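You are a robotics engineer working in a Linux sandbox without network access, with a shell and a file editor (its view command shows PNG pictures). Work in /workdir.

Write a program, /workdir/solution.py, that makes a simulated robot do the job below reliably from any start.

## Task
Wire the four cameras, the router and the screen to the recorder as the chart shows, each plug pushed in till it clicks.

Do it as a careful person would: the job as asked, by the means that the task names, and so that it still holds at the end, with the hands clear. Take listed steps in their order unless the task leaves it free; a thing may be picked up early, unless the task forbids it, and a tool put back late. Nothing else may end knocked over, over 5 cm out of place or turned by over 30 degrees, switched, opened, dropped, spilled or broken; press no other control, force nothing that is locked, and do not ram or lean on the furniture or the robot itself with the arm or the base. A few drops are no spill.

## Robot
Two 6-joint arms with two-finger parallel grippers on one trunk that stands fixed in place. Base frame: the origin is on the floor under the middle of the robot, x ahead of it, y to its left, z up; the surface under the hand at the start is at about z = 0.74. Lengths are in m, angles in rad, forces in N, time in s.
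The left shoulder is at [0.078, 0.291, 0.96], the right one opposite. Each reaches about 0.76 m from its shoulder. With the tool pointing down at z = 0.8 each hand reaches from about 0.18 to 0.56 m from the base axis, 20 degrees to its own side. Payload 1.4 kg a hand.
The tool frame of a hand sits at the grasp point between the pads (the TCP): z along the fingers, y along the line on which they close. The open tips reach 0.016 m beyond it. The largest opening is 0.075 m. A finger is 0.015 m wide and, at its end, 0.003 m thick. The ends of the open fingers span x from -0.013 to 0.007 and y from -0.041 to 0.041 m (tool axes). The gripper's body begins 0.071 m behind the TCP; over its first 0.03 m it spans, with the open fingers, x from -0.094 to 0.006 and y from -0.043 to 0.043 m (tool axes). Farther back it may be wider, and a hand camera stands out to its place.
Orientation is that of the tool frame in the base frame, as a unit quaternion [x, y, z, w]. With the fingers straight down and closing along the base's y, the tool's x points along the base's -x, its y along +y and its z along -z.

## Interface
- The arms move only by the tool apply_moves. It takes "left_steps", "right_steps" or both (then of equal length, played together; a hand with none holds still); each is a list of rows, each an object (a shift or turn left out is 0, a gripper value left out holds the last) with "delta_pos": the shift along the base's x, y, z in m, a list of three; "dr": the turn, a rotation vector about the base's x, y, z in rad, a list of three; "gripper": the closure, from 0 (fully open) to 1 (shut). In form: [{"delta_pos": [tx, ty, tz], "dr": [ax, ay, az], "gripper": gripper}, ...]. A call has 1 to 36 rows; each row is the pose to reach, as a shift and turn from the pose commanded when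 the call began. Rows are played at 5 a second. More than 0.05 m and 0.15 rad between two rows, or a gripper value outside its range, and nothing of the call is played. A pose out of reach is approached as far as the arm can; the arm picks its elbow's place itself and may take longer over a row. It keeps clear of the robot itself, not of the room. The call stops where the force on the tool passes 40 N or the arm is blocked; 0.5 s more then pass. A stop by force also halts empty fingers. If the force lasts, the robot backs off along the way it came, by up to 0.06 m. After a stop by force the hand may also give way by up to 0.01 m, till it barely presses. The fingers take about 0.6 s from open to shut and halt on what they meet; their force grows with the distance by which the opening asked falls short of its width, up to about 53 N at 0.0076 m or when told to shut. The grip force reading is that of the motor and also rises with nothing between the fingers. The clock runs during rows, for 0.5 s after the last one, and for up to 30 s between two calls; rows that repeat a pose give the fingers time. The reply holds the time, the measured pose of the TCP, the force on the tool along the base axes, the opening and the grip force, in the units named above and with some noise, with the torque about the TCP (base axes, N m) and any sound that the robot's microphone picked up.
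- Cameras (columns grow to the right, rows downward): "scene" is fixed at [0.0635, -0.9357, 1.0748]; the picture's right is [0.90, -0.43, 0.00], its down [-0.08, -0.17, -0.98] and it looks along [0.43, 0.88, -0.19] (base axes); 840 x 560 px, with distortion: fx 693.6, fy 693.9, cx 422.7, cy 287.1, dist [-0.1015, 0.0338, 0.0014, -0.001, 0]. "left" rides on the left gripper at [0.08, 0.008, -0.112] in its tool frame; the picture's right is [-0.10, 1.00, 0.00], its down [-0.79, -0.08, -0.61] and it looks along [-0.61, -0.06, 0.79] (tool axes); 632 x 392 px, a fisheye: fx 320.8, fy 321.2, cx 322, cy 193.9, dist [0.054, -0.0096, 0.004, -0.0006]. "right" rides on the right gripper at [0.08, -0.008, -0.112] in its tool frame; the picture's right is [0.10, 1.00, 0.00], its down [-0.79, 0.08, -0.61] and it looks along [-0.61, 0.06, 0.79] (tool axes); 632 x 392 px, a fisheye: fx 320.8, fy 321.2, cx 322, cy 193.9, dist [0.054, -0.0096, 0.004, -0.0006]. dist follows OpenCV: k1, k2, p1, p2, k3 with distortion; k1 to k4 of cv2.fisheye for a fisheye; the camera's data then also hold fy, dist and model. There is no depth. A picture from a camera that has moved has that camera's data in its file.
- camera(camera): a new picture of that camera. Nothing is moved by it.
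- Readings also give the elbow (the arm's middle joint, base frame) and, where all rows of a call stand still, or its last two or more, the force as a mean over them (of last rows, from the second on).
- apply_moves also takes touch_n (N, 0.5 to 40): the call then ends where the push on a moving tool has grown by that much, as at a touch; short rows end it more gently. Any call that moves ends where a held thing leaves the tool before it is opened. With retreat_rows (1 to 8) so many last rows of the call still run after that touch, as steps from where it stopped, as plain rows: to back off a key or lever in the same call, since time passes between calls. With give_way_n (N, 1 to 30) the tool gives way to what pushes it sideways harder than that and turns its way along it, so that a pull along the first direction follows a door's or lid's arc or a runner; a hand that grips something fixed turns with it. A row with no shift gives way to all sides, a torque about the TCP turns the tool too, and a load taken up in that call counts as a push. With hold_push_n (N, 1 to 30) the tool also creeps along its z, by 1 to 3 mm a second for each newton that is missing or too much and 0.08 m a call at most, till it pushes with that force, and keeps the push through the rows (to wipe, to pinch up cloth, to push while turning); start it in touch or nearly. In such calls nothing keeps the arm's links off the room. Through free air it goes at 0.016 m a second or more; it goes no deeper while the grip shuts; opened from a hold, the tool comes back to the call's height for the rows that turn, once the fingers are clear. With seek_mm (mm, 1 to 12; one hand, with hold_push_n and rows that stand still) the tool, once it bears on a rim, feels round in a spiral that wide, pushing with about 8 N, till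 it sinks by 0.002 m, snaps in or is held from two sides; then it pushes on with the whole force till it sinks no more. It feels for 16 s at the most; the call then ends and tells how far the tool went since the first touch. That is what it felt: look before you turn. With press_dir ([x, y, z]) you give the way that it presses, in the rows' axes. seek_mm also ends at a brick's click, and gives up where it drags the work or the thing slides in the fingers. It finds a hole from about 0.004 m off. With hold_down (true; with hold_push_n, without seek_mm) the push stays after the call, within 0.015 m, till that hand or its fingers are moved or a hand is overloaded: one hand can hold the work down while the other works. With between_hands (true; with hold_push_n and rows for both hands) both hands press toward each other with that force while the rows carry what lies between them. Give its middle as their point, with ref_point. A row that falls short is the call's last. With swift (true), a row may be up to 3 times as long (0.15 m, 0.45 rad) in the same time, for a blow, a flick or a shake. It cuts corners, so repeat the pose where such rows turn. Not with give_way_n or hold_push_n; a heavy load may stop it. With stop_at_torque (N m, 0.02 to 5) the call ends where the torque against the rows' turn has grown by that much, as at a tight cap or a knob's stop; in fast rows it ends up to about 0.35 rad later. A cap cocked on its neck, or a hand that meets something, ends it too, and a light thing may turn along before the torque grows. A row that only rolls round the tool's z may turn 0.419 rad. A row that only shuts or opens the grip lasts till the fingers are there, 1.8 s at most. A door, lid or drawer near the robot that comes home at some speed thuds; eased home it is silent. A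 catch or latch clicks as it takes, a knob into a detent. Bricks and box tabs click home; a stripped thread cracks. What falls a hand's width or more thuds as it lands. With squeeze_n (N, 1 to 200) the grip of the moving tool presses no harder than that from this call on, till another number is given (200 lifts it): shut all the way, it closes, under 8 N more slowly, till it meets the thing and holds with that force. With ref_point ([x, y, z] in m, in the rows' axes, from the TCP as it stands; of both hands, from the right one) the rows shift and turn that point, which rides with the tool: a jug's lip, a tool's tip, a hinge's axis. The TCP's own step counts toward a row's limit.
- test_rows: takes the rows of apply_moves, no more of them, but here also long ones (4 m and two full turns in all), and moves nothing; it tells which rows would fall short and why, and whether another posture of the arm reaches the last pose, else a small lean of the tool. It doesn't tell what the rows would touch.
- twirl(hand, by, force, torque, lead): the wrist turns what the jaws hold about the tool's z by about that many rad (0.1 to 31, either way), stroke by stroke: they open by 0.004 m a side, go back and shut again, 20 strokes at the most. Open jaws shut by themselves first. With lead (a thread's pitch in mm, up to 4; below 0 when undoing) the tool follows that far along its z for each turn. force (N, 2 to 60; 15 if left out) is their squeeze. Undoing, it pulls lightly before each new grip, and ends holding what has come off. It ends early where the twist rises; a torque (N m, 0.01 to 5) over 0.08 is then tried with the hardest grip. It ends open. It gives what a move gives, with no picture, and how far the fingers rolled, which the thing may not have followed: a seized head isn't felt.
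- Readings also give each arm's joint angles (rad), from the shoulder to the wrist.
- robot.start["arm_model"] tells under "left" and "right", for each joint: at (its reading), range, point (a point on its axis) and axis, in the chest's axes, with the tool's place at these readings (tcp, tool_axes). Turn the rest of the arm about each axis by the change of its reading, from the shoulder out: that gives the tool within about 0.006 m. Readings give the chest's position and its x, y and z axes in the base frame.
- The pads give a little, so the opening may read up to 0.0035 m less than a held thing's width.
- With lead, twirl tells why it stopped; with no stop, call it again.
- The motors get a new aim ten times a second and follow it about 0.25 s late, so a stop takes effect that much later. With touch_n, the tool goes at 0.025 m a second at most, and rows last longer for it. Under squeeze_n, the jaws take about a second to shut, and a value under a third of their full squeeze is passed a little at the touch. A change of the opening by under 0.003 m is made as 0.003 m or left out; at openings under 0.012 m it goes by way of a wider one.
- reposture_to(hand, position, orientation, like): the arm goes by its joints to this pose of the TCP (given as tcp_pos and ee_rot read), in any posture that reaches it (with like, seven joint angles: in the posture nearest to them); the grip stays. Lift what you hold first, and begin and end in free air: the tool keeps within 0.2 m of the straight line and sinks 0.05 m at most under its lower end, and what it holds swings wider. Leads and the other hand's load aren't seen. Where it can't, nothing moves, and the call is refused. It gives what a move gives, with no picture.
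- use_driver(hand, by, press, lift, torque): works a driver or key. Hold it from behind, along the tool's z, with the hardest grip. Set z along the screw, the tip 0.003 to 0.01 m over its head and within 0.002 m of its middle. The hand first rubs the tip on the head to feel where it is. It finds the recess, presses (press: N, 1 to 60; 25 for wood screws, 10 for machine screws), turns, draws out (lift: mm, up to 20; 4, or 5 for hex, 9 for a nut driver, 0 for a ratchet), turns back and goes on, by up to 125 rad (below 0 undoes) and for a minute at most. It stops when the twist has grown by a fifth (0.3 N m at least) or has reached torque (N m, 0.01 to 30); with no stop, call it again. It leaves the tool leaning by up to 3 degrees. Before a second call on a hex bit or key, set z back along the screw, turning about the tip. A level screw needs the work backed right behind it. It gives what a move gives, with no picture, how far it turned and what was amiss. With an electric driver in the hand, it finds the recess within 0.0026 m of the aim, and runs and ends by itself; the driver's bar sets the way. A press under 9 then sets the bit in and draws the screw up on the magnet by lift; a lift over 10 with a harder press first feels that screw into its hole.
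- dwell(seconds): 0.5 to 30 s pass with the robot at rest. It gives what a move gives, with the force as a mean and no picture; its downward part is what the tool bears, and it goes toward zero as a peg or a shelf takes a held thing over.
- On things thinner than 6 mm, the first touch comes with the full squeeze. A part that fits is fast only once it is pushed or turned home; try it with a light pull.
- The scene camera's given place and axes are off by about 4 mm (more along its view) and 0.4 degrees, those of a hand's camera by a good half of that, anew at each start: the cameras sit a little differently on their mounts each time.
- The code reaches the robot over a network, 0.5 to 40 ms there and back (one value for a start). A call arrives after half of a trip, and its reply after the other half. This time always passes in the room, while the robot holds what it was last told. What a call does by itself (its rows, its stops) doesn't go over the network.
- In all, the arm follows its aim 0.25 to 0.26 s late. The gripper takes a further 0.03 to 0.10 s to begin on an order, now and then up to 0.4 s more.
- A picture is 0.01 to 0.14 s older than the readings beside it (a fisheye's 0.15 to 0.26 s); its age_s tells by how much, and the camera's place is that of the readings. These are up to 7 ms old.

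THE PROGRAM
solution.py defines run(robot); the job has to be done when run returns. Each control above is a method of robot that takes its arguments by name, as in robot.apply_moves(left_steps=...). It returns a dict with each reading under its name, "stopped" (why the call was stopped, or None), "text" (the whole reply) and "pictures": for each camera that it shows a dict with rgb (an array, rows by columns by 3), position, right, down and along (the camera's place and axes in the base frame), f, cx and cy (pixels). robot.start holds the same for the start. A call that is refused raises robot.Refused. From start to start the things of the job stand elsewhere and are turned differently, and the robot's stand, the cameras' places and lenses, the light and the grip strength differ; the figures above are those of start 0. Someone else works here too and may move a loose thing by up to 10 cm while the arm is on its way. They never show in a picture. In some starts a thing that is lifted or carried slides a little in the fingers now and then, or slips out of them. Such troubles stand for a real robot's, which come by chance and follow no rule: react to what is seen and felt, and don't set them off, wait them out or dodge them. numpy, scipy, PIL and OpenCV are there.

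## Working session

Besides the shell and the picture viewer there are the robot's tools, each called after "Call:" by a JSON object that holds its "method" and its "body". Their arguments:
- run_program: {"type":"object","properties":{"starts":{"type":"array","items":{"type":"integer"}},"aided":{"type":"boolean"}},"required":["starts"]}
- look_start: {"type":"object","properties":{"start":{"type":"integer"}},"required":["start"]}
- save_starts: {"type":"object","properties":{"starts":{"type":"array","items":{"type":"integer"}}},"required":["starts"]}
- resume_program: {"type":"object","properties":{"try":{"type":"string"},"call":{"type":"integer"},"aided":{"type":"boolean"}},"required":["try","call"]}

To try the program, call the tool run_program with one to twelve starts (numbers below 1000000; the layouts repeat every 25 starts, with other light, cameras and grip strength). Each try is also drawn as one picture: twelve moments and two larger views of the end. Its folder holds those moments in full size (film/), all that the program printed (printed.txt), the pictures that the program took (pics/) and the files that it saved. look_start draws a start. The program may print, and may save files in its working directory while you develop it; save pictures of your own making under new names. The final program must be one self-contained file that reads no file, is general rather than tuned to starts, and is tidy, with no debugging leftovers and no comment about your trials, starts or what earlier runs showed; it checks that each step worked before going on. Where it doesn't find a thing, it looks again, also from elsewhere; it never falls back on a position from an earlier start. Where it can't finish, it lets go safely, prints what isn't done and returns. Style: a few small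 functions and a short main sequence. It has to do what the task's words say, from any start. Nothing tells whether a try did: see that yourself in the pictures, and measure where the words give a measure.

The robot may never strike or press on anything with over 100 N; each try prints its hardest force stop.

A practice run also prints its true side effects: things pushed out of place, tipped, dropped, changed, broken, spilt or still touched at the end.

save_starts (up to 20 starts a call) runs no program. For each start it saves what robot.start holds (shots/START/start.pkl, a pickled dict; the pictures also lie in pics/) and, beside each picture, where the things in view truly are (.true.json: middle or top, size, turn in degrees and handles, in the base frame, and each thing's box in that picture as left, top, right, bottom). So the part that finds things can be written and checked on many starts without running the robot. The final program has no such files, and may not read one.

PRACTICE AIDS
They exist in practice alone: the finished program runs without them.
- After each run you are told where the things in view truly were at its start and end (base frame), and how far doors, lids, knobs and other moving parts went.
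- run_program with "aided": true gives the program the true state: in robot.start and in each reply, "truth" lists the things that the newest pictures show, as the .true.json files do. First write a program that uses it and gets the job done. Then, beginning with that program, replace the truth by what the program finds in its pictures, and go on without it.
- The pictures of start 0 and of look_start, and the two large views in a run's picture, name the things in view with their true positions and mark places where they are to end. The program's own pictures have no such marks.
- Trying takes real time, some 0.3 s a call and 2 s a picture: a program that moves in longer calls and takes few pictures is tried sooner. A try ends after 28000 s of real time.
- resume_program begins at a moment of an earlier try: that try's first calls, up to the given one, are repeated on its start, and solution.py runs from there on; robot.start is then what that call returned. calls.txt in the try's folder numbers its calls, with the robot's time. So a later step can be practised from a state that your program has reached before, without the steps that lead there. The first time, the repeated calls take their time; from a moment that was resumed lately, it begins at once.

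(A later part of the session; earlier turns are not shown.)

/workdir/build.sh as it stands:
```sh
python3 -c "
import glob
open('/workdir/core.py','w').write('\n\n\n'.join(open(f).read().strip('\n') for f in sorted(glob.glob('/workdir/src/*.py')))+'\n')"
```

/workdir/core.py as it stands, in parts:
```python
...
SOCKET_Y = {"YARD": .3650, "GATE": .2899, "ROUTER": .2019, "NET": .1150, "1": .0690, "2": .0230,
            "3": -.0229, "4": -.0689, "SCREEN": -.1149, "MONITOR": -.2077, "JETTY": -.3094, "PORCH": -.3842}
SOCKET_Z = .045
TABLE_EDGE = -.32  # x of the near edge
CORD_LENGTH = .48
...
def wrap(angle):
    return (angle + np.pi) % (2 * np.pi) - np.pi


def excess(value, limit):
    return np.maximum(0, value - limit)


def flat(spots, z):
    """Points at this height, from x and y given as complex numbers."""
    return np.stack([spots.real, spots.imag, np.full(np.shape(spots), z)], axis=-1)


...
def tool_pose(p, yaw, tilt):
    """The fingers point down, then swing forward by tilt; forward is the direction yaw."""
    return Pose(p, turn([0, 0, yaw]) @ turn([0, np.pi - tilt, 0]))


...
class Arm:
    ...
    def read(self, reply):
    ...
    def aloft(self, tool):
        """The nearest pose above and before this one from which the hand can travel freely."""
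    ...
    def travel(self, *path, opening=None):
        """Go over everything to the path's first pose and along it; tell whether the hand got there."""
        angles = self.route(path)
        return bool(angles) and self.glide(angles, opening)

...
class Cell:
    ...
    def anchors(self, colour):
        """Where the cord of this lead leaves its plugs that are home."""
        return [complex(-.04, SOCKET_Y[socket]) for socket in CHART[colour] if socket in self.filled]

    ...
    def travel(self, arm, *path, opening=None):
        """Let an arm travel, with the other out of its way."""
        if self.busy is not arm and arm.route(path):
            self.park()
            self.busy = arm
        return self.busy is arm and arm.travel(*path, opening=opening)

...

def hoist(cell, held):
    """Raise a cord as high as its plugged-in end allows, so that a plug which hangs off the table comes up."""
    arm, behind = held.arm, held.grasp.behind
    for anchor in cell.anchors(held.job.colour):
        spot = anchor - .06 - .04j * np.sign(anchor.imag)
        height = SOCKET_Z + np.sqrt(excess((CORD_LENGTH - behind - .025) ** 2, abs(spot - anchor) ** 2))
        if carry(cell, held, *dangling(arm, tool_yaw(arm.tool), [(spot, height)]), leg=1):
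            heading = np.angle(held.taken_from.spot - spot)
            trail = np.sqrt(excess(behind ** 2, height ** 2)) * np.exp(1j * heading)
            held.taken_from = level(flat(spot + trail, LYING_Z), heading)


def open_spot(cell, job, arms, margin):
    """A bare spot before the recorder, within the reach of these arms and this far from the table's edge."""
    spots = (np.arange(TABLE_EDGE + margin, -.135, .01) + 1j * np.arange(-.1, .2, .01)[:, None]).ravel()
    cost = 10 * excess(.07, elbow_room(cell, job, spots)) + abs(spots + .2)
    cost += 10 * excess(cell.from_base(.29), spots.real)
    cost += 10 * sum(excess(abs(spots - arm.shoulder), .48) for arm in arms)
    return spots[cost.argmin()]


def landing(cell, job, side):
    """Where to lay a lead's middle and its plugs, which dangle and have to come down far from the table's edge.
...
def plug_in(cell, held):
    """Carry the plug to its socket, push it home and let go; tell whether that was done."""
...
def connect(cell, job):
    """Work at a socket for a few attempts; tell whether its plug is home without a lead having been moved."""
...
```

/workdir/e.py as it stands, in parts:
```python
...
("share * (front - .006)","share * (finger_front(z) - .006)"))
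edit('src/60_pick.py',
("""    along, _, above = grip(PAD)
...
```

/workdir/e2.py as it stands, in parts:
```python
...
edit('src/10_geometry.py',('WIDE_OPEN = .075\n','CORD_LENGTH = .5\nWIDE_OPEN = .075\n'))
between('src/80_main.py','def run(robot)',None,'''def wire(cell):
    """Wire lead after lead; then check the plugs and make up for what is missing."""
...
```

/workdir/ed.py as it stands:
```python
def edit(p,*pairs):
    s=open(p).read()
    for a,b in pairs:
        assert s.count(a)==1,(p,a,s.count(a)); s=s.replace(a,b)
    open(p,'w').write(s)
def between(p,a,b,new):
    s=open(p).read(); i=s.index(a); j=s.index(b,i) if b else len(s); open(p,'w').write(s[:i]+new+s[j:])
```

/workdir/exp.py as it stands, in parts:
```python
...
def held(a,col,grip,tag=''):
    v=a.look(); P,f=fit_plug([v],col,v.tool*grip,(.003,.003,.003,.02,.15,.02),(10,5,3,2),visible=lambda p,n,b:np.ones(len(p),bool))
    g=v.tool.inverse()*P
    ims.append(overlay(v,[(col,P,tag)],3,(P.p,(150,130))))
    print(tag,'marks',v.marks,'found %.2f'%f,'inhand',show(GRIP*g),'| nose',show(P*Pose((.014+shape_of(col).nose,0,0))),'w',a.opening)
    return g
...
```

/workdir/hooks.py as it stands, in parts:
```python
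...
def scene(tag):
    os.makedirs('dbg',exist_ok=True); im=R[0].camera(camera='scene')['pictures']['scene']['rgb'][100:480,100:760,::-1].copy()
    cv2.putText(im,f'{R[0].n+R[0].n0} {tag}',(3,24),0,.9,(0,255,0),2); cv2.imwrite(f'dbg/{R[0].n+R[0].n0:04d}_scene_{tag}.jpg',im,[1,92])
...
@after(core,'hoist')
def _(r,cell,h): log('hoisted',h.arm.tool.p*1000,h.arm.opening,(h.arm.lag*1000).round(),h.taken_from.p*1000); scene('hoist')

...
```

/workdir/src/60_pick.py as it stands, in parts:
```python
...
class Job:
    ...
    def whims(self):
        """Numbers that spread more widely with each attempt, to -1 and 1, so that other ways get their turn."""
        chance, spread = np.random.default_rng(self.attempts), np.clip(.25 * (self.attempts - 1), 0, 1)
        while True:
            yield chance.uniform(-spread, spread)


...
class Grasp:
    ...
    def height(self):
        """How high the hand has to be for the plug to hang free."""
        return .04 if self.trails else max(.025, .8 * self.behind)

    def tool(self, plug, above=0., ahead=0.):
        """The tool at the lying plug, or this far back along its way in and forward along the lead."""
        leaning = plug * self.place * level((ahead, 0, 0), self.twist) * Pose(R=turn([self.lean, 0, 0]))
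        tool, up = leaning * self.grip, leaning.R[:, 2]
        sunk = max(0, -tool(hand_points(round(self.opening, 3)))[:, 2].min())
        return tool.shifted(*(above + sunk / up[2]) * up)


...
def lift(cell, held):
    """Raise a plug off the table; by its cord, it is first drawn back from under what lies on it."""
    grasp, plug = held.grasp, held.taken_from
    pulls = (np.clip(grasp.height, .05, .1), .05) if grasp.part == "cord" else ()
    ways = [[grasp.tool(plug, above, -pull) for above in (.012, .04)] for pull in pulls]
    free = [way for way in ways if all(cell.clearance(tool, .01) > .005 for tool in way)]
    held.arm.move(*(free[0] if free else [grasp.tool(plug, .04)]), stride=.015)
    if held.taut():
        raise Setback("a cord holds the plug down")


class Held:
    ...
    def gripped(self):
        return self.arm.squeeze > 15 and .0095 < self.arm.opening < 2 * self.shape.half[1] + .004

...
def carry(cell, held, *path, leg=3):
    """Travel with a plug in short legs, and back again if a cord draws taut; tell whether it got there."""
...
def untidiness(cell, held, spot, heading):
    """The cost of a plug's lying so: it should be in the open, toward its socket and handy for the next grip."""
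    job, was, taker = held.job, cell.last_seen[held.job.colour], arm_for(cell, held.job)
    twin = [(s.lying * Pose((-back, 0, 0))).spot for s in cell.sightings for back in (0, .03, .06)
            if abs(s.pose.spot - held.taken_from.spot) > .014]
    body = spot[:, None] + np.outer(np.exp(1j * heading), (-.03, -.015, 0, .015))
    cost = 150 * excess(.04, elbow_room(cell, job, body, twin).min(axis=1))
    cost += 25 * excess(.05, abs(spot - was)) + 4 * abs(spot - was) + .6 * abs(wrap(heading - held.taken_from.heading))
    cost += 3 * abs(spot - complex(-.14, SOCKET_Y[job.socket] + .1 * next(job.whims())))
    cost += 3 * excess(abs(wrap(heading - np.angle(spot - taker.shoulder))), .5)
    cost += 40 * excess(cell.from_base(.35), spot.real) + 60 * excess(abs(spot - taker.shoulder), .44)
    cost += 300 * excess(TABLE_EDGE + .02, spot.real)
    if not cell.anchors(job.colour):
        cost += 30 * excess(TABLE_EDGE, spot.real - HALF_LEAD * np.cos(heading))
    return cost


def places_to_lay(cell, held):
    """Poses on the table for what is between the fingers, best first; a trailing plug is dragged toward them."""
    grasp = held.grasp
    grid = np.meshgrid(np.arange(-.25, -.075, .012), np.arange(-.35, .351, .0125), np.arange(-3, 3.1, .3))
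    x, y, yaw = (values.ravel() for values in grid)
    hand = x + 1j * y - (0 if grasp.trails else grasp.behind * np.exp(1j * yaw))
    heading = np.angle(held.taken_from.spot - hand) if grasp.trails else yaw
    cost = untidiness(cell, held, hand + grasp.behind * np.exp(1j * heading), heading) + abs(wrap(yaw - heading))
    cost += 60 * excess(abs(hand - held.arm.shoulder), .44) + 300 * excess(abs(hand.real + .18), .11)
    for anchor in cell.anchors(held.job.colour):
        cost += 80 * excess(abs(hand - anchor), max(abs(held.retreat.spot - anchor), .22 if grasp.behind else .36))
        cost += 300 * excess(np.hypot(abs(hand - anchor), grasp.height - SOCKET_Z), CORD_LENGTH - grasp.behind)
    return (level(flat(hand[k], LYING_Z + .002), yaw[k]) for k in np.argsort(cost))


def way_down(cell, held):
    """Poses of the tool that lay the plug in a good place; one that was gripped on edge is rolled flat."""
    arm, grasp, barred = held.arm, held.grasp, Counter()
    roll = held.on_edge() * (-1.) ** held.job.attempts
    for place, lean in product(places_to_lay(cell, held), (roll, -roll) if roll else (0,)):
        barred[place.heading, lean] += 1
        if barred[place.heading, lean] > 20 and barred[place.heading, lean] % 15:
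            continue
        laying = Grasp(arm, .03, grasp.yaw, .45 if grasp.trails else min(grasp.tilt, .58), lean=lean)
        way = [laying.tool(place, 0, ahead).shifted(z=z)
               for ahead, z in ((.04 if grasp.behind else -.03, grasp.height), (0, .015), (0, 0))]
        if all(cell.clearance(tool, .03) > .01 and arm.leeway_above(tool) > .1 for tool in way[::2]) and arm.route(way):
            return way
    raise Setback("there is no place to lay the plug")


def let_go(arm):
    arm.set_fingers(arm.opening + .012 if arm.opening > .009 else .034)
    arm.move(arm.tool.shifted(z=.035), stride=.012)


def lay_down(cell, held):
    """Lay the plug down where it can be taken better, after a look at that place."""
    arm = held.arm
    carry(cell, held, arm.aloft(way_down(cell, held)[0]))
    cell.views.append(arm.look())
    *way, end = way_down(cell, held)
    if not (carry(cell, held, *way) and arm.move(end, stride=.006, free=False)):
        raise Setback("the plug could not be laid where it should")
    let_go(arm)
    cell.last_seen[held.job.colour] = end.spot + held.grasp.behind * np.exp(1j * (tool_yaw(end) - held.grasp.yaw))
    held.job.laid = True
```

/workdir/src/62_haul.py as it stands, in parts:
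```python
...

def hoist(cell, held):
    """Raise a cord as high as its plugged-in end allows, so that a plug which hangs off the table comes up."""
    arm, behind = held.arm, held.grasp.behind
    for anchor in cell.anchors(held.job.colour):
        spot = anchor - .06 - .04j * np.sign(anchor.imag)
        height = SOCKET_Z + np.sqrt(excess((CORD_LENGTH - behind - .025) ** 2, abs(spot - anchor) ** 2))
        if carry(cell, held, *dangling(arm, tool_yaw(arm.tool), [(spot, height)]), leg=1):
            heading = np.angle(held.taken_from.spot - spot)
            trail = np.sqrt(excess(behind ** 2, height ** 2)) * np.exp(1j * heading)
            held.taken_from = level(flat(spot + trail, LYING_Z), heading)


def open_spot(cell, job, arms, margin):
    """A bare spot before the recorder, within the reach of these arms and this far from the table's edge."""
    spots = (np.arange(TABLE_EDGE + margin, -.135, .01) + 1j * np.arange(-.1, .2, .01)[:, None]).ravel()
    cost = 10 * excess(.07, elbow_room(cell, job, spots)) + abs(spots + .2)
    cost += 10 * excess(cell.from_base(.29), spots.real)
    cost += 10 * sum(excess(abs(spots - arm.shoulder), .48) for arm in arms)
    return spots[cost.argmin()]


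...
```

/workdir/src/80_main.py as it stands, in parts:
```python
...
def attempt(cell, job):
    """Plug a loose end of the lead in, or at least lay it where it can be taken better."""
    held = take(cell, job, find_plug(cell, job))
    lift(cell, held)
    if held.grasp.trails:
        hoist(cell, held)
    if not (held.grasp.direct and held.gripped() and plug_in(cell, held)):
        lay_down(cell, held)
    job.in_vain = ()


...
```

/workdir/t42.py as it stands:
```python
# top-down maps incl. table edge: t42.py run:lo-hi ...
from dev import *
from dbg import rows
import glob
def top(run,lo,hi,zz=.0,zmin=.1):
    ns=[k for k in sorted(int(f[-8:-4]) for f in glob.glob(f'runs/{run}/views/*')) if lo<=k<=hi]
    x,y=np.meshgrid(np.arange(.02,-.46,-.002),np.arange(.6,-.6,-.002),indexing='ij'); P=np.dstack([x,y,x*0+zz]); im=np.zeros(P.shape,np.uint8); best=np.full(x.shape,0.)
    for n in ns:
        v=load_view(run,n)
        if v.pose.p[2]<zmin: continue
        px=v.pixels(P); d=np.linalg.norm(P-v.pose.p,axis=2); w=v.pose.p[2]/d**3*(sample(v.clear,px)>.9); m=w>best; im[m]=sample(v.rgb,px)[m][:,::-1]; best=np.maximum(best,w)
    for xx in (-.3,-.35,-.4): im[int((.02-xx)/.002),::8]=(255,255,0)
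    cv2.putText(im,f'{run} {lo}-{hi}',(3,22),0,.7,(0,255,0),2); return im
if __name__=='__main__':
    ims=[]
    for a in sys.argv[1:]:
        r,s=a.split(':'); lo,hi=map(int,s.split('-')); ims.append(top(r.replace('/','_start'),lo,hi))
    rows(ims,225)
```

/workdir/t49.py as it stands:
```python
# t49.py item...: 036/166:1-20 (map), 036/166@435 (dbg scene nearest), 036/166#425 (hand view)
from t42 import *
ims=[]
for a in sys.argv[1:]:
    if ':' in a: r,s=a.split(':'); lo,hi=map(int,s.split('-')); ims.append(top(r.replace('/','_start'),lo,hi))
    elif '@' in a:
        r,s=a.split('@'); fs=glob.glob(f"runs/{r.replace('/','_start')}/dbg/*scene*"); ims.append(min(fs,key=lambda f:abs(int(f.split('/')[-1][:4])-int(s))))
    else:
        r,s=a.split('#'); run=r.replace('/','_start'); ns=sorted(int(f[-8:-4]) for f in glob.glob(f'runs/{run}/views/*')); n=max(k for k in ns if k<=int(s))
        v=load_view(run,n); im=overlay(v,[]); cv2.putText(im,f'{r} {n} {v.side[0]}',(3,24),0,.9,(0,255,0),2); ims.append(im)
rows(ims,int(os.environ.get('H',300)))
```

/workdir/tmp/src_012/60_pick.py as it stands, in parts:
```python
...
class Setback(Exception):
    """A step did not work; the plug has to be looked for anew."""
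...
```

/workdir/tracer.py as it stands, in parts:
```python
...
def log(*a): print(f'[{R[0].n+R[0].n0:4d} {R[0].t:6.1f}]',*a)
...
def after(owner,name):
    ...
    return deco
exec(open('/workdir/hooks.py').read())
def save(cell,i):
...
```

```bash
cd /workdir; cut -c1-220 runs/046_start205/out.txt | grep -v "spot .* \[\]" | sed -n '17,200p' | grep -vE "push|slip"; cat > tmp/cold <<'EOF'
cell.filled=set(SOCKET_Y)-{'4'}
connect(cell,Job('red','4'))
EOF
```

```text
[  24  551.7] ===== 0 ('green', '3') {} resume at 24
[  43  584.6] travel failed left [-170.  -60.  140.] ypr[180.   17.2 180. ]
[  69  627.5] cord end green [-505.4 -425.4    6.5] -159
[  69  627.5] grasp r at [-505. -425.] -159 q0.00 IND -227 t0.25  l0 w0.5 o47 leeway 0.12 room 0.142 hazard 13.3
[  72  635.8] grasp r at [-505. -425.] -159 q0.00 IND -224 t0.30 rev l0 w0 o42 leeway 0.49 room 0.120 hazard 13.3
[  75  645.6] down [ 1.  -0.5  3.5] tipz 1.9 [-2.7, 1.6, 5.8] gap 52
[  76  646.9] shut 0.0019 55.3 pad [-223.5   11.     0.5] tilt 0.26 tipz 1.9
[  76  646.9] pinch True 0.0019 z 7
[  85  660.0]    off [-8. 69. 25. 37.  7.  1.] [6.6, -4.1, -9.7] tcp [-114.  -344.3  223.8]
[  86  663.1]    off [ 12. -60.   6.  -6. -30.   1.] [0.4, 1.1, 1.1] tcp [-274.5 -356.2   38.4]
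[  86  663.1] setback a cord holds the plug back
green lead to 3: a cord holds the plug back
[  88  666.2] let go 22.0 [-266.  -363.5   82.9]
[  90  668.1] spot green marks 10 ['[-187.7 -301.     6.3] 125 q0.96']
[  90  668.1] grasp r at [-188. -301.] 125 q0.96 IND 0 t-0.25 rev l0 w0 o28 leeway 0.82 room 0.070 hazard 1.1
[  92  672.6] spot green marks 2 ['[-188.1 -301.5    6.4] 126 q0.86']
[  92  672.6] grasp r at [-188. -302.] 126 q0.86 IND 0 t-0.25 rev l0 w0 o28 leeway 0.82 room 0.070 hazard 0.1
[  94  676.1] refined [-187.2 -302.3    5.5] ypr[125.8   1.1  -0.2] 0.80 marks 0
[  96  680.1] shut 0.0151 55.1 pad [-0.2 -0.  -0.2] tilt -0.25 tipz -0.1
[  97  681.9] way down [ -80.9 -309.7   20.1] -111 room 40
[ 102  689.2] way down [ -80.9 -309.7   20.1] -111 room 42
[ 107  697.9] let go 15.1 [ -80.3 -309.8   54.5]
[ 107  697.9] laid [ -81.8 -312.4   43.1] ypr[68.4 -0.1 -0.2]
[ 109  702.7] spot green marks 15 ['[ -76.1 -309.8    6.4] 69 q0.95']
[ 109  702.7] grasp r at [ -76. -310.] 69 q0.95 D -4 t0.68  l0 w0 o34 leeway 0.43 room 0.013 hazard 2.1
[ 111  706.4] spot green marks 2 ['[ -76.3 -309.6    6.3] 69 q0.96']
[ 111  706.4] grasp r at [ -76. -310.] 69 q0.96 D 0 t0.68  l0 w0 o34 leeway 0.44 room 0.011 hazard 0.0
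[ 113  709.4] refined [ -76.4 -309.8    6.8] ypr[68.8  1.1 -1.7] 0.86 marks 0
[ 115  713.1] shut 0.0151 55.2 pad [-0.4  0.  -0.2] tilt 0.68 tipz -0.2
[ 121  720.4] measure 0.75 [0.2 0.7 0.4] [-0.1 -1.1  0.4] pad [-0.7 -0.8 -0.6] tilt 0.66
[ 130  734.1] felt -0.4
[ 139  748.0] enter False (0, 0.001) [-0.4 -1.3 -3.2] [-7.8, -0.5, 0.9]
[ 141  750.9] drawn None [-19.3   0.3  -1.6]
[ 146  756.3] measure 0.71 [-0.1  0.4  0.1] [-0.1 -3.4 -0.3] pad [ 0.1 -0.5 -0.3] tilt 0.62
[ 151  763.1] felt 0.4
[ 158  774.2] enter True (0, 0.0025) [ 3.5 -0.8  0. ] [-7.2, -0.3, 0.9]
   [#166 t=780.3] {'heard': 'snap'}
[ 167  781.8] press True [13.8 -0.3 -1.5]
[ 169  784.9] let go 15.1 [-19.5 -23.   89.8]
[ 170  784.9] PLUGGED 3
[ 170  784.9] END real 699 cpu 25 missing {'YARD', '4', 'GATE', '1', 'JETTY', '2'}
```

```bash
cd /workdir && sed -i 's/(CORD_LENGTH - behind - .025)/(CORD_LENGTH - behind - .055)/' src/62_haul.py && sh build.sh && python3 smoke.py -l; cat tmp/cold
```

```text
cell.filled=set(SOCKET_Y)-{'4'}
connect(cell,Job('red','4'))smoke ok
```

Call:
{"method": "resume_program", "body": {"try": "038_start212", "call": 883}}

```text
start 212: the program ran to its end; ended at 1711 s after 265 calls; force stops 0; side effects: none; picture: runs/047_start212/film.png
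truly, at the start (base frame, m): blue lead middle [0.366, 0.29, 0.744]; blue plug middle [0.27, 0.171, 0.746], turned 147.0 degrees; blue plug middle [0.301, 0.157, 0.746], turned 149.0 degrees; yellow lead middle [0.354, -0.193, 0.743]; yellow plug middle [0.334, -0.044, 0.746], turned 0.0 degrees; yellow plug middle [0.374, -0.044, 0.746], turned 0.0 degrees; green lead middle [0.221, -0.25, 0.743]; green plug middle [0.239, -0.101, 0.746], turned -14.0 degrees; green plug middle [0.278, -0.11, 0.746], turned -14.0 degrees; red lead middle [0.407, 0.186, 0.745]; red plug middle [0.326, 0.063, 0.746], turned 161.0 degrees; red plug middle [0.373, 0.034, 0.746], turned 161.0 degrees; white lead middle [0.431, 0.222, 0.745]; white plug middle [0.417, 0.073, 0.747], turned -173.0 degrees; white plug middle [0.459, 0.072, 0.746], turned 180.0 degrees; black lead middle [0.438, -0.168, 0.743]
truly, at the end (base frame, m): blue lead middle [0.364, 0.184, 0.759]; blue plug middle [0.486, 0.079, 0.785], turned -91.0 degrees; blue plug middle [0.486, 0.299, 0.785], turned -88.0 degrees; yellow lead middle [0.409, 0.203, 0.773]; yellow plug middle [0.486, 0.033, 0.785], turned 89.0 degrees; yellow plug middle [0.486, 0.374, 0.785], turned 92.0 degrees; green lead middle [0.376, -0.194, 0.763]; green plug middle [0.486, -0.013, 0.785], turned -89.0 degrees; green plug middle [0.486, -0.375, 0.785], turned -91.0 degrees; red lead middle [0.326, -0.268, 0.762]; red plug middle [0.486, -0.299, 0.785], turned -92.0 degrees; red plug middle [0.366, -0.361, 0.748], turned 129.0 degrees; white lead middle [0.344, 0.161, 0.759]; white plug middle [0.486, 0.125, 0.785], turned -91.0 degrees; white plug middle [0.486, 0.211, 0.785], turned -88.0 degrees; black lead middle [0.347, -0.157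, 0.757]
```

```bash
cd /workdir; cut -c1-220 runs/047_start212/out.txt | grep -v "spot .* \[\]" | sed -n '1,200p' | grep -vE "push|slip"
```

```text
[  15 1350.3] devices left True [  1.1  -2.1   9.6 -28.7  12.7  21.2 505.3  10.2 737.2]
[  24 1366.5] devices right True [  0.5   3.2  17.3 -26.4  21.8 -46.7 502.6   3.3 739.4]
[  24 1366.5] spot black marks 9 ['[-160.  -174.     6.4] -16 q0.65']
[  24 1366.5] astray set()
[  24 1366.5] leads {'blue': '-250,0', 'yellow': '-250,0', 'green': '-250,0', 'red': '-250,0', 'white': '-250,0', 'black': '-160,-174'}
[  24 1366.5] lag [array([ -3., -13., -15.,  14.,  -6.,  -2.]), array([ -7., -11., -14.,  14., -10.,  -8.])]
[  24 1366.5] ===== 0 ('red', '4') {} resume at 24
[  71 1441.3] cord end red [-488.6 -394.6    6.5] -150
[  71 1441.3] grasp r at [-489. -395.] -150 q0.00 IND -251 t0.30 rev l0 w0 o42 leeway 0.32 room 0.098 hazard 13.3
[  71 1441.3] travel failed right [-270.7 -270.8   90. ] ypr[-161.4   14.3 -180. ]
[  74 1447.4] grasp r at [-489. -395.] -150 q0.00 IND -250 t0.30 rev l0 w0 o42 leeway 0.32 room 0.098 hazard 13.3
[  76 1452.3] down [0.2 0.1 2.2] tipz 0.7 [0.1, 0.1, 3.9] gap 33
[  77 1453.8] shut 0.0027 52.7 pad [-250.1    3.2   -0.8] tilt 0.28 tipz 0.6
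[  77 1453.8] pinch True 0.0027 z 6
[  84 1464.1] hoisted [ -99.7 -269.5  200.7] 0.0027 [ -6. -24.   4.  -2.   1. -10.] [-239.9 -314.5    6.5]
[  85 1464.1] way down [-249.6 -242.7   19.3] 94 room 39
[  90 1473.4]    off [-15.   4. -34. -53.  10.  -7.] [4.4, 0.0, -1.8] tcp [-220.1 -289.    90.9]
[  91 1473.4] way down [-249.6 -242.7   19.3] 94 room 39
[  92 1476.1]    off [-12.  13. -25. -65.   0. -11.] [5.4, -2.4, 1.2] tcp [-223.4 -263.9   49. ]
[  93 1477.4]    off [-21.   8. -25. -89.  15.  -1.] [5.6, -5.1, 0.9] tcp [-217.4 -245.    37.9]
[  94 1480.0]    off [ -8.   1. -23. -89.  17.  -4.] [5.8, -4.0, 1.7] tcp [-216.7 -242.    23.9]
[  96 1483.0] let go 22.0 [-227.7 -241.    58.7]
[  96 1483.0] laid [-124.4 -405.4 -105. ] ypr[-57.9  37.5  22.2]
[  97 1488.2]    off [ -46. -104.  146.  -60.  -82.   -9.] [-1.4, 0.4, -0.9] tcp [-230.9 -315.   134.2]
[  99 1489.8]    off [ -35. -122.  112.   -1.  -59.    0.] [3.6, -1.5, 0.5] tcp [-234.8 -316.   138.8]
[ 101 1491.5]    off [-23. -87.  99.   2. -38.   2.] [-3.1, -0.1, -0.4] tcp [-198.  -317.8  135.4]
[ 103 1493.5]    off [ 19. -77. 121. -52.  -7.  26.] [-2.8, -1.9, -1.1] tcp [-228.5 -192.6  135. ]
[ 105 1495.2]    off [ 16. -75.  73.  15.  -2.  11.] [3.2, -0.2, -0.4] tcp [-229.1 -196.3  140.3]
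[ 107 1496.9]    off [  7. -41.  65.   1.   0.  -1.] [-3.0, 0.0, 0.2] tcp [-188.8 -196.4  134.2]
[ 109 1499.3]    off [  5. -38.  80. -37.   3.   9.] [-2.5, -2.1, -0.1] tcp [-215.8  -67.6  135.1]
[ 133 1524.7] cord end red [-519.7 -297.     6.5] 180
[ 133 1524.7] grasp r at [-520. -297.] 180 q0.00 IND -237 t0.30 rev l0 w0 o42 leeway 0.25 room 0.117 hazard 13.3
[ 133 1524.7] travel failed right [-282.5 -297.    90. ] ypr[ 179.8   14.3 -180. ]
[ 136 1530.4] grasp r at [-520. -297.] 180 q0.00 IND -237 t0.30 rev l0 w0 o42 leeway 0.26 room 0.111 hazard 13.3
[ 138 1535.8] down [ 0.7 -0.1  1.1] tipz -0.4 [0.0, 0.1, 2.7] gap 25
[ 139 1537.1] shut 0.0025 53.0 pad [-236.     3.4   -1.9] tilt 0.29 tipz -0.4
[ 139 1537.1] pinch True 0.0025 z 5
[ 147 1548.7] hoisted [-102.3 -269.6  216.7] 0.0025 [  3. -17.  -9. -11.   2.  -0.] [-192.5 -275.5    6.5]
[ 148 1548.7] way down [-212.1 -217.4   19.3] 111 room 19
[ 156 1561.5] way down [-212.1 -217.4   19.3] 111 room 19
[ 161 1570.3] let go 21.6 [-209.8 -215.1   56. ]
[ 161 1570.3] laid [ -86.5 -340.  -107. ] ypr[-44.8  40.3  16.3]
[ 198 1611.2] cord end red [-372.9 -485.1    6.5] -111
[ 198 1611.2] grasp r at [-373. -485.] -111 q0.00 IND -235 t0.30 rev l0 w0 o22 leeway 0.07 room 0.167 hazard 13.3
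[ 201 1618.3] no grasp
[ 202 1620.3]    off [   5. -133.  -50.  209.   -2.    7.] [-2.2, -4.5, 0.2] tcp [-294.3 -249.7   82.8]
[ 202 1620.3] travel failed right [-290.4 -248.7   41.5] ypr[-109.2  -17.2 -180. ]
[ 202 1620.3] setback the way to the plug is barred
red lead to 4: the way to the plug is barred
[ 239 1669.0] cord end red [-480.2 -400.1    6.5] -146
[ 239 1669.0] grasp r at [-480. -400.] -146 q0.00 IND -236 t0.30 rev l0 w0 o42 leeway 0.29 room 0.120 hazard 13.3
[ 239 1669.0] travel failed right [-284.8 -268.5   90. ] ypr[-141.2   14.3  180. ]
[ 242 1675.3] no grasp
[ 244 1679.8] down [ 0.4 -0.3  1.1] tipz -0.5 [0.3, -1.2, 1.8] gap 25
[ 245 1681.1] shut 0.0025 53.3 pad [-235.3   -1.    -1.9] tilt 0.30 tipz -0.7
[ 245 1681.1] pinch True 0.0025 z 4
[ 253 1692.7] hoisted [-102.3 -269.   220. ] 0.0025 [ -7. -12. -10.  -9.  -6.  -0.] [-180.6 -294.7    6.5]
[ 254 1692.7] way down [-200.1 -242.4   19.3] 111 room 22
[ 260 1702.0] way down [-200.1 -242.4   19.3] 111 room 22
[ 265 1710.8] let go 22.4 [-203.5 -242.9   54.6]
[ 265 1710.8] laid [-162.8 -407.1 -114.2] ypr[-76.2  42.6  -5.4]
[ 265 1710.8] END real 844 cpu 33 missing {'4'}
```

```bash
cd /workdir && python3 t49.py 047/212:25-71 047/212@85 047/212#91 047/212:97-133 047/212@148 047/212#156 047/212:162-198 047/212@254 047/212#260 047/212#201
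```

```text
(no output)
```

View /workdir/tmp/a.png

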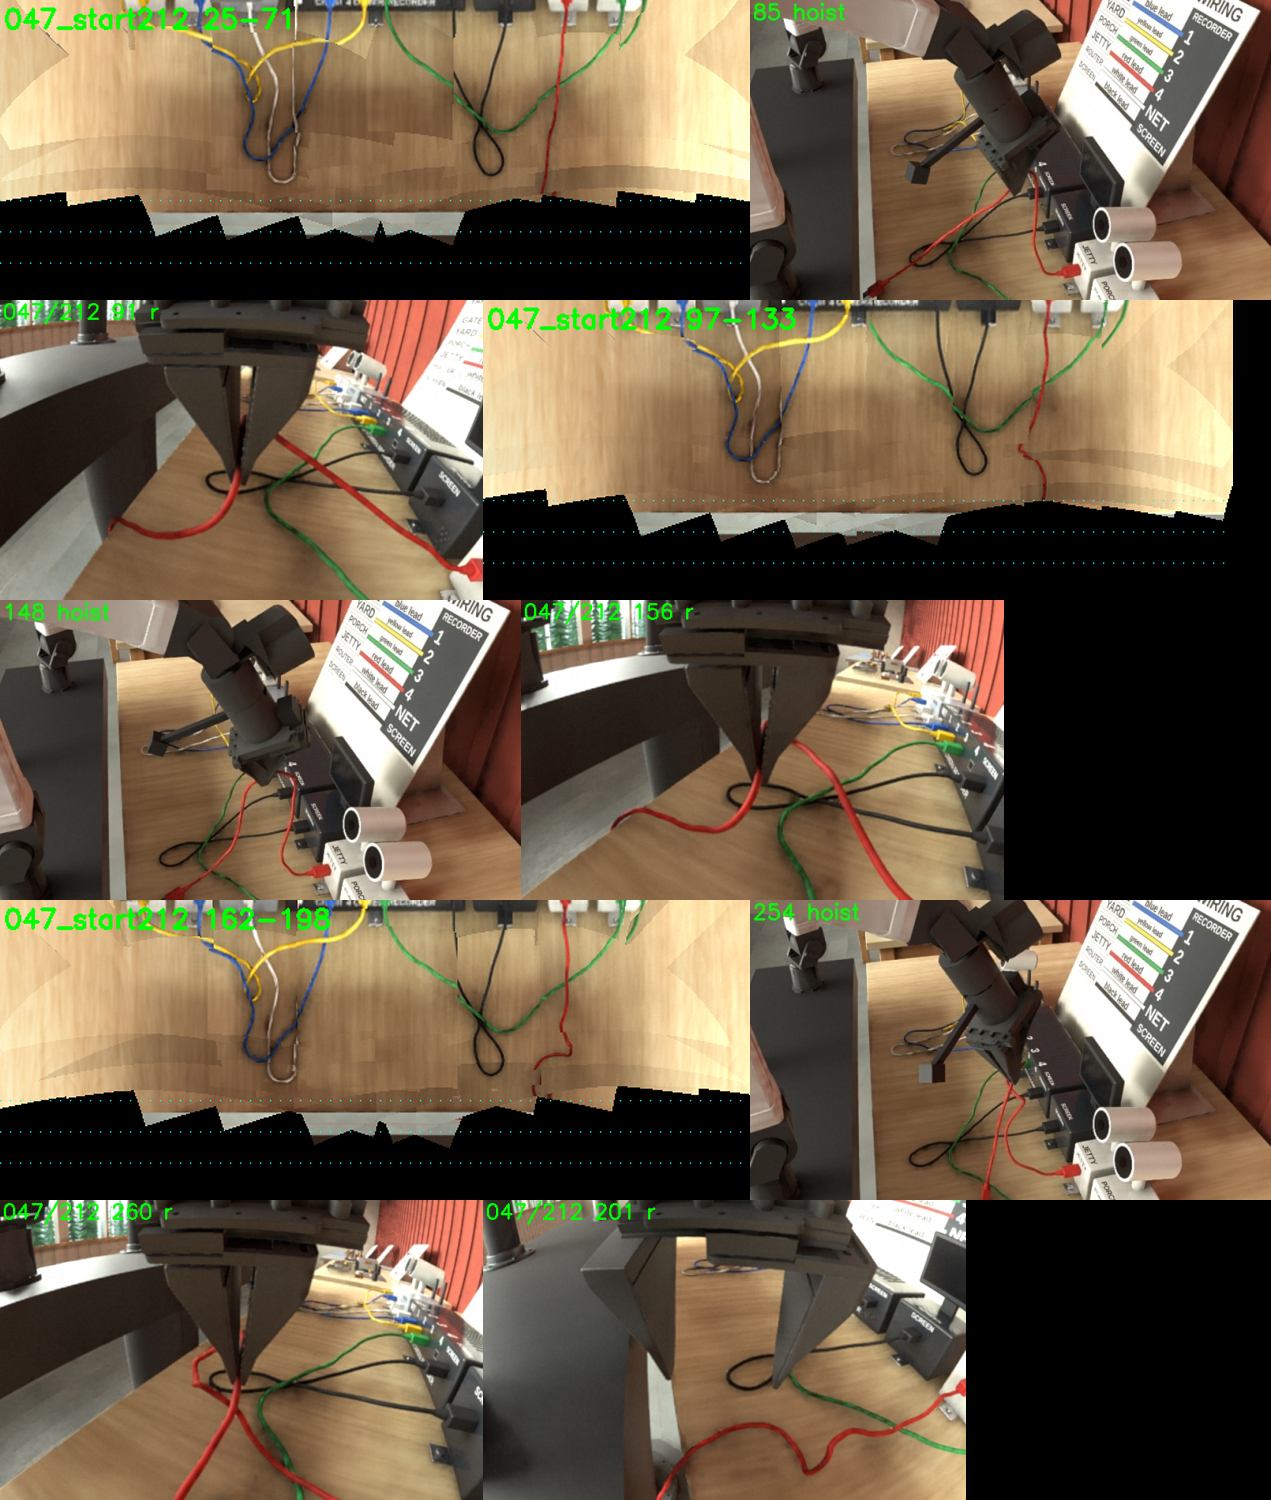

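```bash
cd /workdir && cat > tmp/e1.py <<'EOF'
from ed import *
between('src/62_haul.py','def hoist(','def open_spot(','')
edit('src/80_main.py',
('''    if held.grasp.trails:
        hoist(cell, held)
    if not (held.grasp.direct and held.gripped() and plug_in(cell, held)):
''','''    if held.grasp.trails and cell.anchors(job.colour):
        drag(cell, held)
    elif not (held.grasp.direct and held.gripped() and plug_in(cell, held)):
'''))
edit('src/60_pick.py',
('''        return .04 if self.trails else max(.025, .8 * self.behind)
''','''        return max(.025, .8 * self.behind)
'''),
('''    pulls = (np.clip(grasp.height, .05, .1), .05) if grasp.part == "cord" else ()
''','''    pulls = (.05 if grasp.trails else np.clip(grasp.height, .05, .1), .05) if grasp.part == "cord" else ()
'''),
('''    cost += 300 * excess(TABLE_EDGE + .02, spot.real)
''',''),
('''.45 if grasp.trails else min(grasp.tilt, .58)''','''min(grasp.tilt, .58)'''),
('''best first; a trailing plug is dragged toward them."""''','''best first."""'''),
('''    hand = x + 1j * y - (0 if grasp.trails else grasp.behind * np.exp(1j * yaw))
    heading = np.angle(held.taken_from.spot - hand) if grasp.trails else yaw
    cost = untidiness(cell, held, hand + grasp.behind * np.exp(1j * heading), heading) + abs(wrap(yaw - heading))
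''','''    hand = x + 1j * y - grasp.behind * np.exp(1j * yaw)
    cost = untidiness(cell, held, x + 1j * y, yaw)
'''),
('''    held.job.laid = True
''','''    held.job.laid = True


def drag(cell, held):
    """Bring a plug that hangs off the table up: draw its cord along the devices as far as its other end allows."""
    job, anchor = held.job, cell.anchors(held.job.colour)[0]
    side = np.sign(SOCKET_Y[job.socket] - anchor.imag)
    spot = anchor + 1j * side * (CORD_LENGTH - held.grasp.behind - .04)
    if not any(carry(cell, held, held.arm.aloft(tool_pose(flat(spot, 0), yaw, .6))) for yaw in (-.6 * side, 0)):
        raise Setback("the lead could not be dragged")
    let_go(held.arm)
    cell.last_seen[job.colour] = complex(TABLE_EDGE, (anchor + spot).imag / 2)
'''))
open('hooks.py','a').write('''
@after(core,'drag')
def _(r,cell,h): log('DRAGGED'); scene('drag')
''')
EOF
python3 -c "exec(open('tmp/e1.py').read())" && sh build.sh && python3 smoke.py -l | tail -3; sed -n 18,32p src/62_haul.py; tail -16 src/60_pick.py; echo 250 > tmp/span
```

```text
def dangling(arm, yaw, places):
    """Poses at these spots and heights, turned as near to this yaw as the arm allows; high ones lean outward."""
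    poses = [tool_pose(flat(spot, z), np.angle(spot - arm.shoulder), .15 + 1.6 * z) for spot, z in places]
    roll = wrap(tool_yaw(poses[-1]) - yaw)
    paths = ([pose * level((0, 0, 0), np.clip(roll, -most, most)) for pose in poses] for most in (1.7, 1.3, .8))
    return next(filter(arm.route, paths), poses)


def open_spot(cell, job, arms, margin):
    """A bare spot before the recorder, within the reach of these arms and this far from the table's edge."""
    spots = (np.arange(TABLE_EDGE + margin, -.135, .01) + 1j * np.arange(-.1, .2, .01)[:, None]).ravel()
    cost = 10 * excess(.07, elbow_room(cell, job, spots)) + abs(spots + .2)
    cost += 10 * excess(cell.from_base(.29), spots.real)
    cost += 10 * sum(excess(abs(spots - arm.shoulder), .48) for arm in arms)
        raise Setback("the plug could not be laid where it should")
    let_go(arm)
    cell.last_seen[held.job.colour] = end.spot + held.grasp.behind * np.exp(1j * (tool_yaw(end) - held.grasp.yaw))
    held.job.laid = True


def drag(cell, held):
    """Bring a plug that hangs off the table up: draw its cord along the devices as far as its other end allows."""
    job, anchor = held.job, cell.anchors(held.job.colour)[0]
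    side = np.sign(SOCKET_Y[job.socket] - anchor.imag)
    spot = anchor + 1j * side * (CORD_LENGTH - held.grasp.behind - .04)
    if not any(carry(cell, held, held.arm.aloft(tool_pose(flat(spot, 0), yaw, .6))) for yaw in (-.6 * side, 0)):
        raise Setback("the lead could not be dragged")
    let_go(held.arm)
    cell.last_seen[job.colour] = complex(TABLE_EDGE, (anchor + spot).imag / 2)
smoke ok
```

Call:
{"method": "resume_program", "body": {"try": "038_start212", "call": 883}}

```text
start 212: the program ran to its end; ended at 1628 s after 190 calls; force stops 0; side effects: none; picture: runs/048_start212/film.png
truly, at the start (base frame, m): blue lead middle [0.366, 0.29, 0.744]; blue plug middle [0.27, 0.171, 0.746], turned 147.0 degrees; blue plug middle [0.301, 0.157, 0.746], turned 149.0 degrees; yellow lead middle [0.354, -0.193, 0.743]; yellow plug middle [0.334, -0.044, 0.746], turned 0.0 degrees; yellow plug middle [0.374, -0.044, 0.746], turned 0.0 degrees; green lead middle [0.221, -0.25, 0.743]; green plug middle [0.239, -0.101, 0.746], turned -14.0 degrees; green plug middle [0.278, -0.11, 0.746], turned -14.0 degrees; red lead middle [0.407, 0.186, 0.745]; red plug middle [0.326, 0.063, 0.746], turned 161.0 degrees; red plug middle [0.373, 0.034, 0.746], turned 161.0 degrees; white lead middle [0.431, 0.222, 0.745]; white plug middle [0.417, 0.073, 0.747], turned -173.0 degrees; white plug middle [0.459, 0.072, 0.746], turned 180.0 degrees; black lead middle [0.438, -0.168, 0.743]
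truly, at the end (base frame, m): blue lead middle [0.364, 0.184, 0.759]; blue plug middle [0.486, 0.079, 0.785], turned -91.0 degrees; blue plug middle [0.486, 0.299, 0.785], turned -88.0 degrees; yellow lead middle [0.409, 0.203, 0.773]; yellow plug middle [0.486, 0.033, 0.785], turned 89.0 degrees; yellow plug middle [0.486, 0.374, 0.785], turned 92.0 degrees; green lead middle [0.376, -0.194, 0.763]; green plug middle [0.486, -0.013, 0.785], turned -89.0 degrees; green plug middle [0.486, -0.375, 0.785], turned -91.0 degrees; red lead middle [0.372, -0.148, 0.766]; red plug middle [0.486, -0.3, 0.785], turned -90.0 degrees; red plug middle [0.184, -0.112, 0.751], turned -77.0 degrees; white lead middle [0.344, 0.161, 0.759]; white plug middle [0.486, 0.125, 0.785], turned -91.0 degrees; black lead middle [0.348, -0.158, 0.757]; black plug middle [0.484, -0.198, 0.785], turned -90.0 degrees
```

```bash
cd /workdir; cut -c1-220 runs/048_start212/out.txt | grep -v "spot .* \[\]" | sed -n '7,200p' | grep -vE "push|slip"
```

```text
[  24 1367.6] ===== 0 ('red', '4') {} resume at 24
[  71 1444.0] cord end red [-488.9 -393.5    6.5] -150
[  71 1444.0] grasp r at [-489. -393.] -150 q0.00 IND -249 t0.30 rev l0 w0 o42 leeway 0.31 room 0.102 hazard 13.3
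[  71 1444.0] travel failed right [-273.9 -269.    90. ] ypr[-153.6   14.3  180. ]
[  74 1451.2] no grasp
[  77 1457.0] down [-1.   0.2  2.3] tipz 0.8 [0.6, 0.5, 5.6] gap 33
[  78 1458.4] shut 0.0027 53.6 pad [-249.5   -1.3   -0.7] tilt 0.30 tipz 0.7
[  78 1458.4] pinch True 0.0027 z 6
[  85 1471.1] let go 21.4 [ -75.8 -117.1  116. ]
[  85 1471.1] DRAGGED
[ 125 1524.7] cord end red [-461.6  -86.8    6.5] 144
[ 125 1524.7] grasp r at [-462.  -87.] 144 q0.00 IND -230 t0.30 rev l0 w0 o42 leeway 0.35 room 0.106 hazard 13.3
[ 128 1532.0] grasp r at [-462.  -87.] 144 q0.00 IND -242 t0.30 rev l0 w0 o42 leeway 0.36 room 0.092 hazard 13.3
[ 130 1537.9] down [0.2 0.1 1.6] tipz 0.0 [1.0, -0.4, 5.1] gap 37
[ 131 1539.2] shut 0.0027 53.0 pad [-241.5   -1.7   -1.4] tilt 0.28 tipz -0.0
[ 131 1539.2] pinch True 0.0027 z 5
[ 137 1549.8] let go 21.8 [ -73.3 -107.7  120.6]
[ 137 1549.8] DRAGGED
[ 177 1603.6] cord end red [-472.8 -104.4    6.5] 150
[ 177 1603.6] grasp r at [-473. -104.] 150 q0.00 IND -230 t0.30 rev l0 w0 o22 leeway 0.35 room 0.105 hazard 13.3
[ 180 1611.0] grasp r at [-473. -104.] 150 q0.00 IND -230 t0.30 rev l0 w0 o22 leeway 0.32 room 0.105 hazard 13.3
[ 182 1616.7] down [1.  0.3 1.3] tipz -0.2 [1.8, -0.8, 6.6] gap 33
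[ 183 1618.0] shut 0.0029 53.1 pad [-229.3    3.6   -1.7] tilt 0.30 tipz -0.3
[ 183 1618.0] pinch True 0.0029 z 5
[ 189 1628.5] let go 21.8 [ -82.  -102.1  115.8]
[ 189 1628.5] DRAGGED
[ 190 1628.5] END real 401 cpu 27 missing {'4'}
```

```bash
cd /workdir && python3 t49.py 048/212@86 048/212:86-125  048/212@138 048/212:138-177 048/212@190 048/212#128 048/212#180
```

```text
(no output)
```

View /workdir/tmp/a.png

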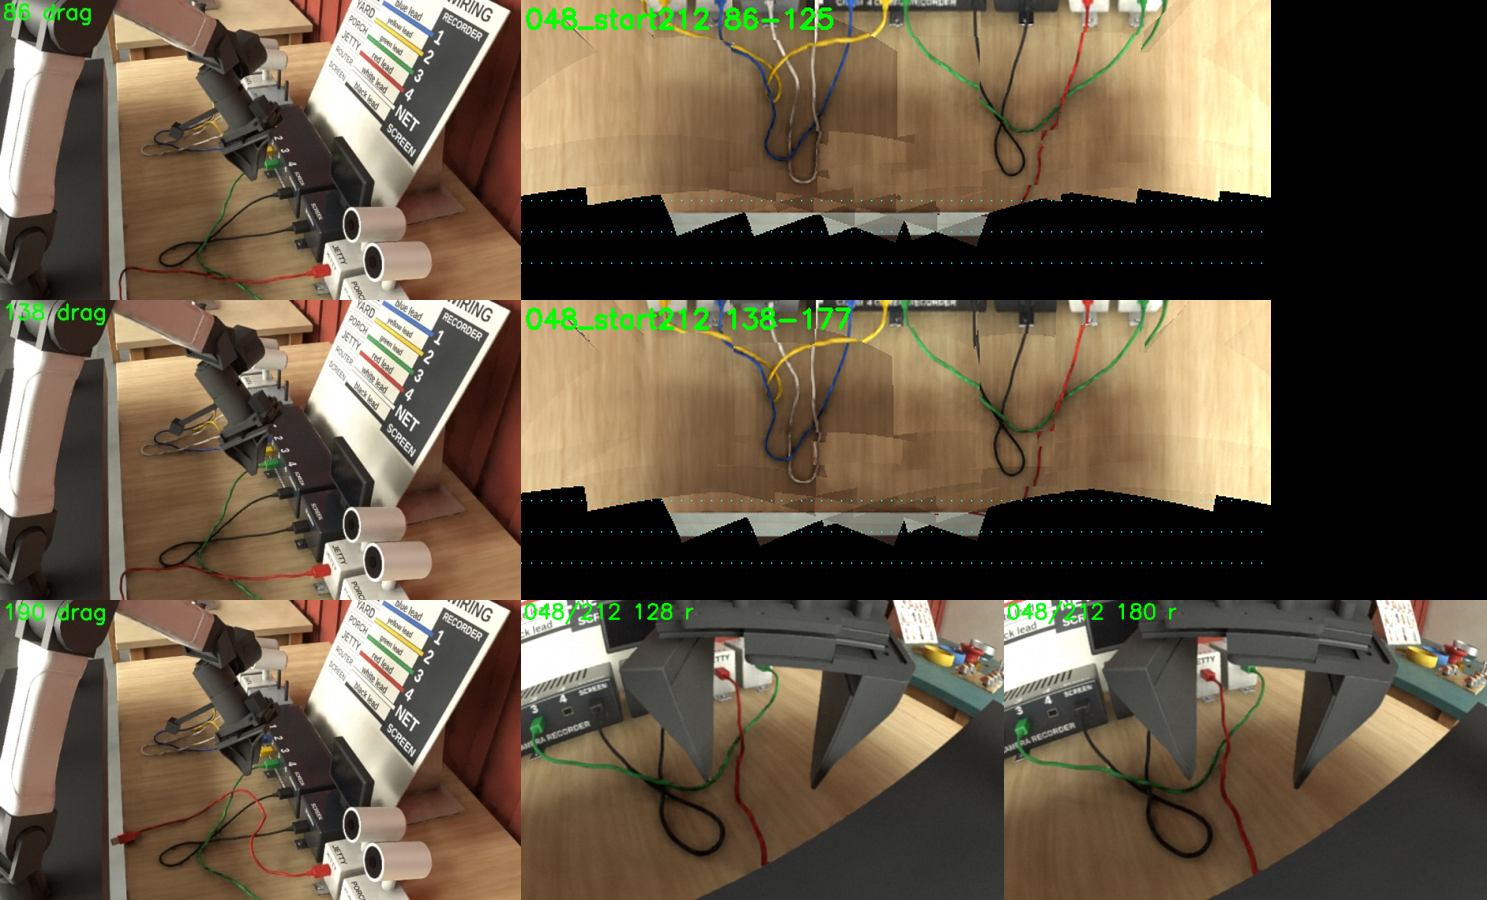

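```bash
cd /workdir && cat > tmp/e1.py <<'EOF'
from ed import *
between('src/60_pick.py','def drag(',None,'''def hoist(cell, held):
    """Bring up a plug that hangs off the table, by raising its cord as high as the plugged-in end allows.

    If the plug then hangs free, it trails after the hand on its way back; else the hand goes down along the devices.
    """
    arm, job, anchor = held.arm, held.job, cell.anchors(held.job.colour)[0]

    def swung(radius, angle):
        place = flat(anchor + 1j * radius * np.sin(angle), SOCKET_Z + radius * np.cos(angle))
        return arm.aloft(tool_pose(place, -.4 * angle, .6))

    for slack in np.arange(.12, .28, .015):
        if not arm.travel(swung(slack, 0)) or abs(arm.lag[1]) > .04:
            break
    if slack > .195 + .03 * next(job.whims()):
        arm.travel(held.retreat)
    else:
        side = np.sign(SOCKET_Y[job.socket] - anchor.imag)
        arm.travel(*[swung(slack, angle * side) for angle in (.3, .6, .9, 1.2, 1.5)])
    let_go(arm)
    cell.last_seen[job.colour] = anchor - .2
''')
edit('src/80_main.py',('drag(cell','hoist(cell'))
s=open('hooks.py').read()
s=s.replace("log('hoisted',h.arm.tool.p*1000,h.arm.opening,(h.arm.lag*1000).round(),h.taken_from.p*1000)","log('HOISTED')")
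open('hooks.py','w').write(s)
EOF
python3 -c "exec(open('tmp/e1.py').read())" && sh build.sh && python3 smoke.py -l | tail -3
```

```text
smoke ok
```

Call:
{"method": "resume_program", "body": {"try": "038_start212", "call": 883}}

```text
start 212: the program ran to its end; ended at 1600 s after 158 calls; force stops 0; side effects: none; picture: runs/049_start212/film.png
truly, at the start (base frame, m): blue lead middle [0.366, 0.29, 0.744]; blue plug middle [0.27, 0.171, 0.746], turned 147.0 degrees; blue plug middle [0.301, 0.157, 0.746], turned 149.0 degrees; yellow lead middle [0.354, -0.193, 0.743]; yellow plug middle [0.334, -0.044, 0.746], turned 0.0 degrees; yellow plug middle [0.374, -0.044, 0.746], turned 0.0 degrees; green lead middle [0.221, -0.25, 0.743]; green plug middle [0.239, -0.101, 0.746], turned -14.0 degrees; green plug middle [0.278, -0.11, 0.746], turned -14.0 degrees; red lead middle [0.407, 0.186, 0.745]; red plug middle [0.326, 0.063, 0.746], turned 161.0 degrees; red plug middle [0.373, 0.034, 0.746], turned 161.0 degrees; white lead middle [0.431, 0.222, 0.745]; white plug middle [0.417, 0.073, 0.747], turned -173.0 degrees; white plug middle [0.459, 0.072, 0.746], turned 180.0 degrees; black lead middle [0.438, -0.168, 0.743]
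truly, at the end (base frame, m): blue lead middle [0.364, 0.184, 0.759]; blue plug middle [0.486, 0.079, 0.785], turned -91.0 degrees; blue plug middle [0.486, 0.299, 0.785], turned -88.0 degrees; yellow lead middle [0.409, 0.203, 0.773]; yellow plug middle [0.486, 0.033, 0.785], turned 89.0 degrees; yellow plug middle [0.486, 0.374, 0.785], turned 92.0 degrees; green lead middle [0.375, -0.193, 0.765]; green plug middle [0.486, -0.013, 0.785], turned -89.0 degrees; green plug middle [0.486, -0.375, 0.785], turned -91.0 degrees; red lead middle [0.312, -0.243, 0.78]; red plug middle [0.486, -0.3, 0.785], turned -89.0 degrees; red plug middle [0.352, -0.071, 0.748], turned 121.0 degrees; white lead middle [0.344, 0.161, 0.759]; white plug middle [0.486, 0.125, 0.785], turned -91.0 degrees; white plug middle [0.486, 0.211, 0.785], turned -88.0 degrees; black lead middle [0.346, -0.15, 0.757]
```

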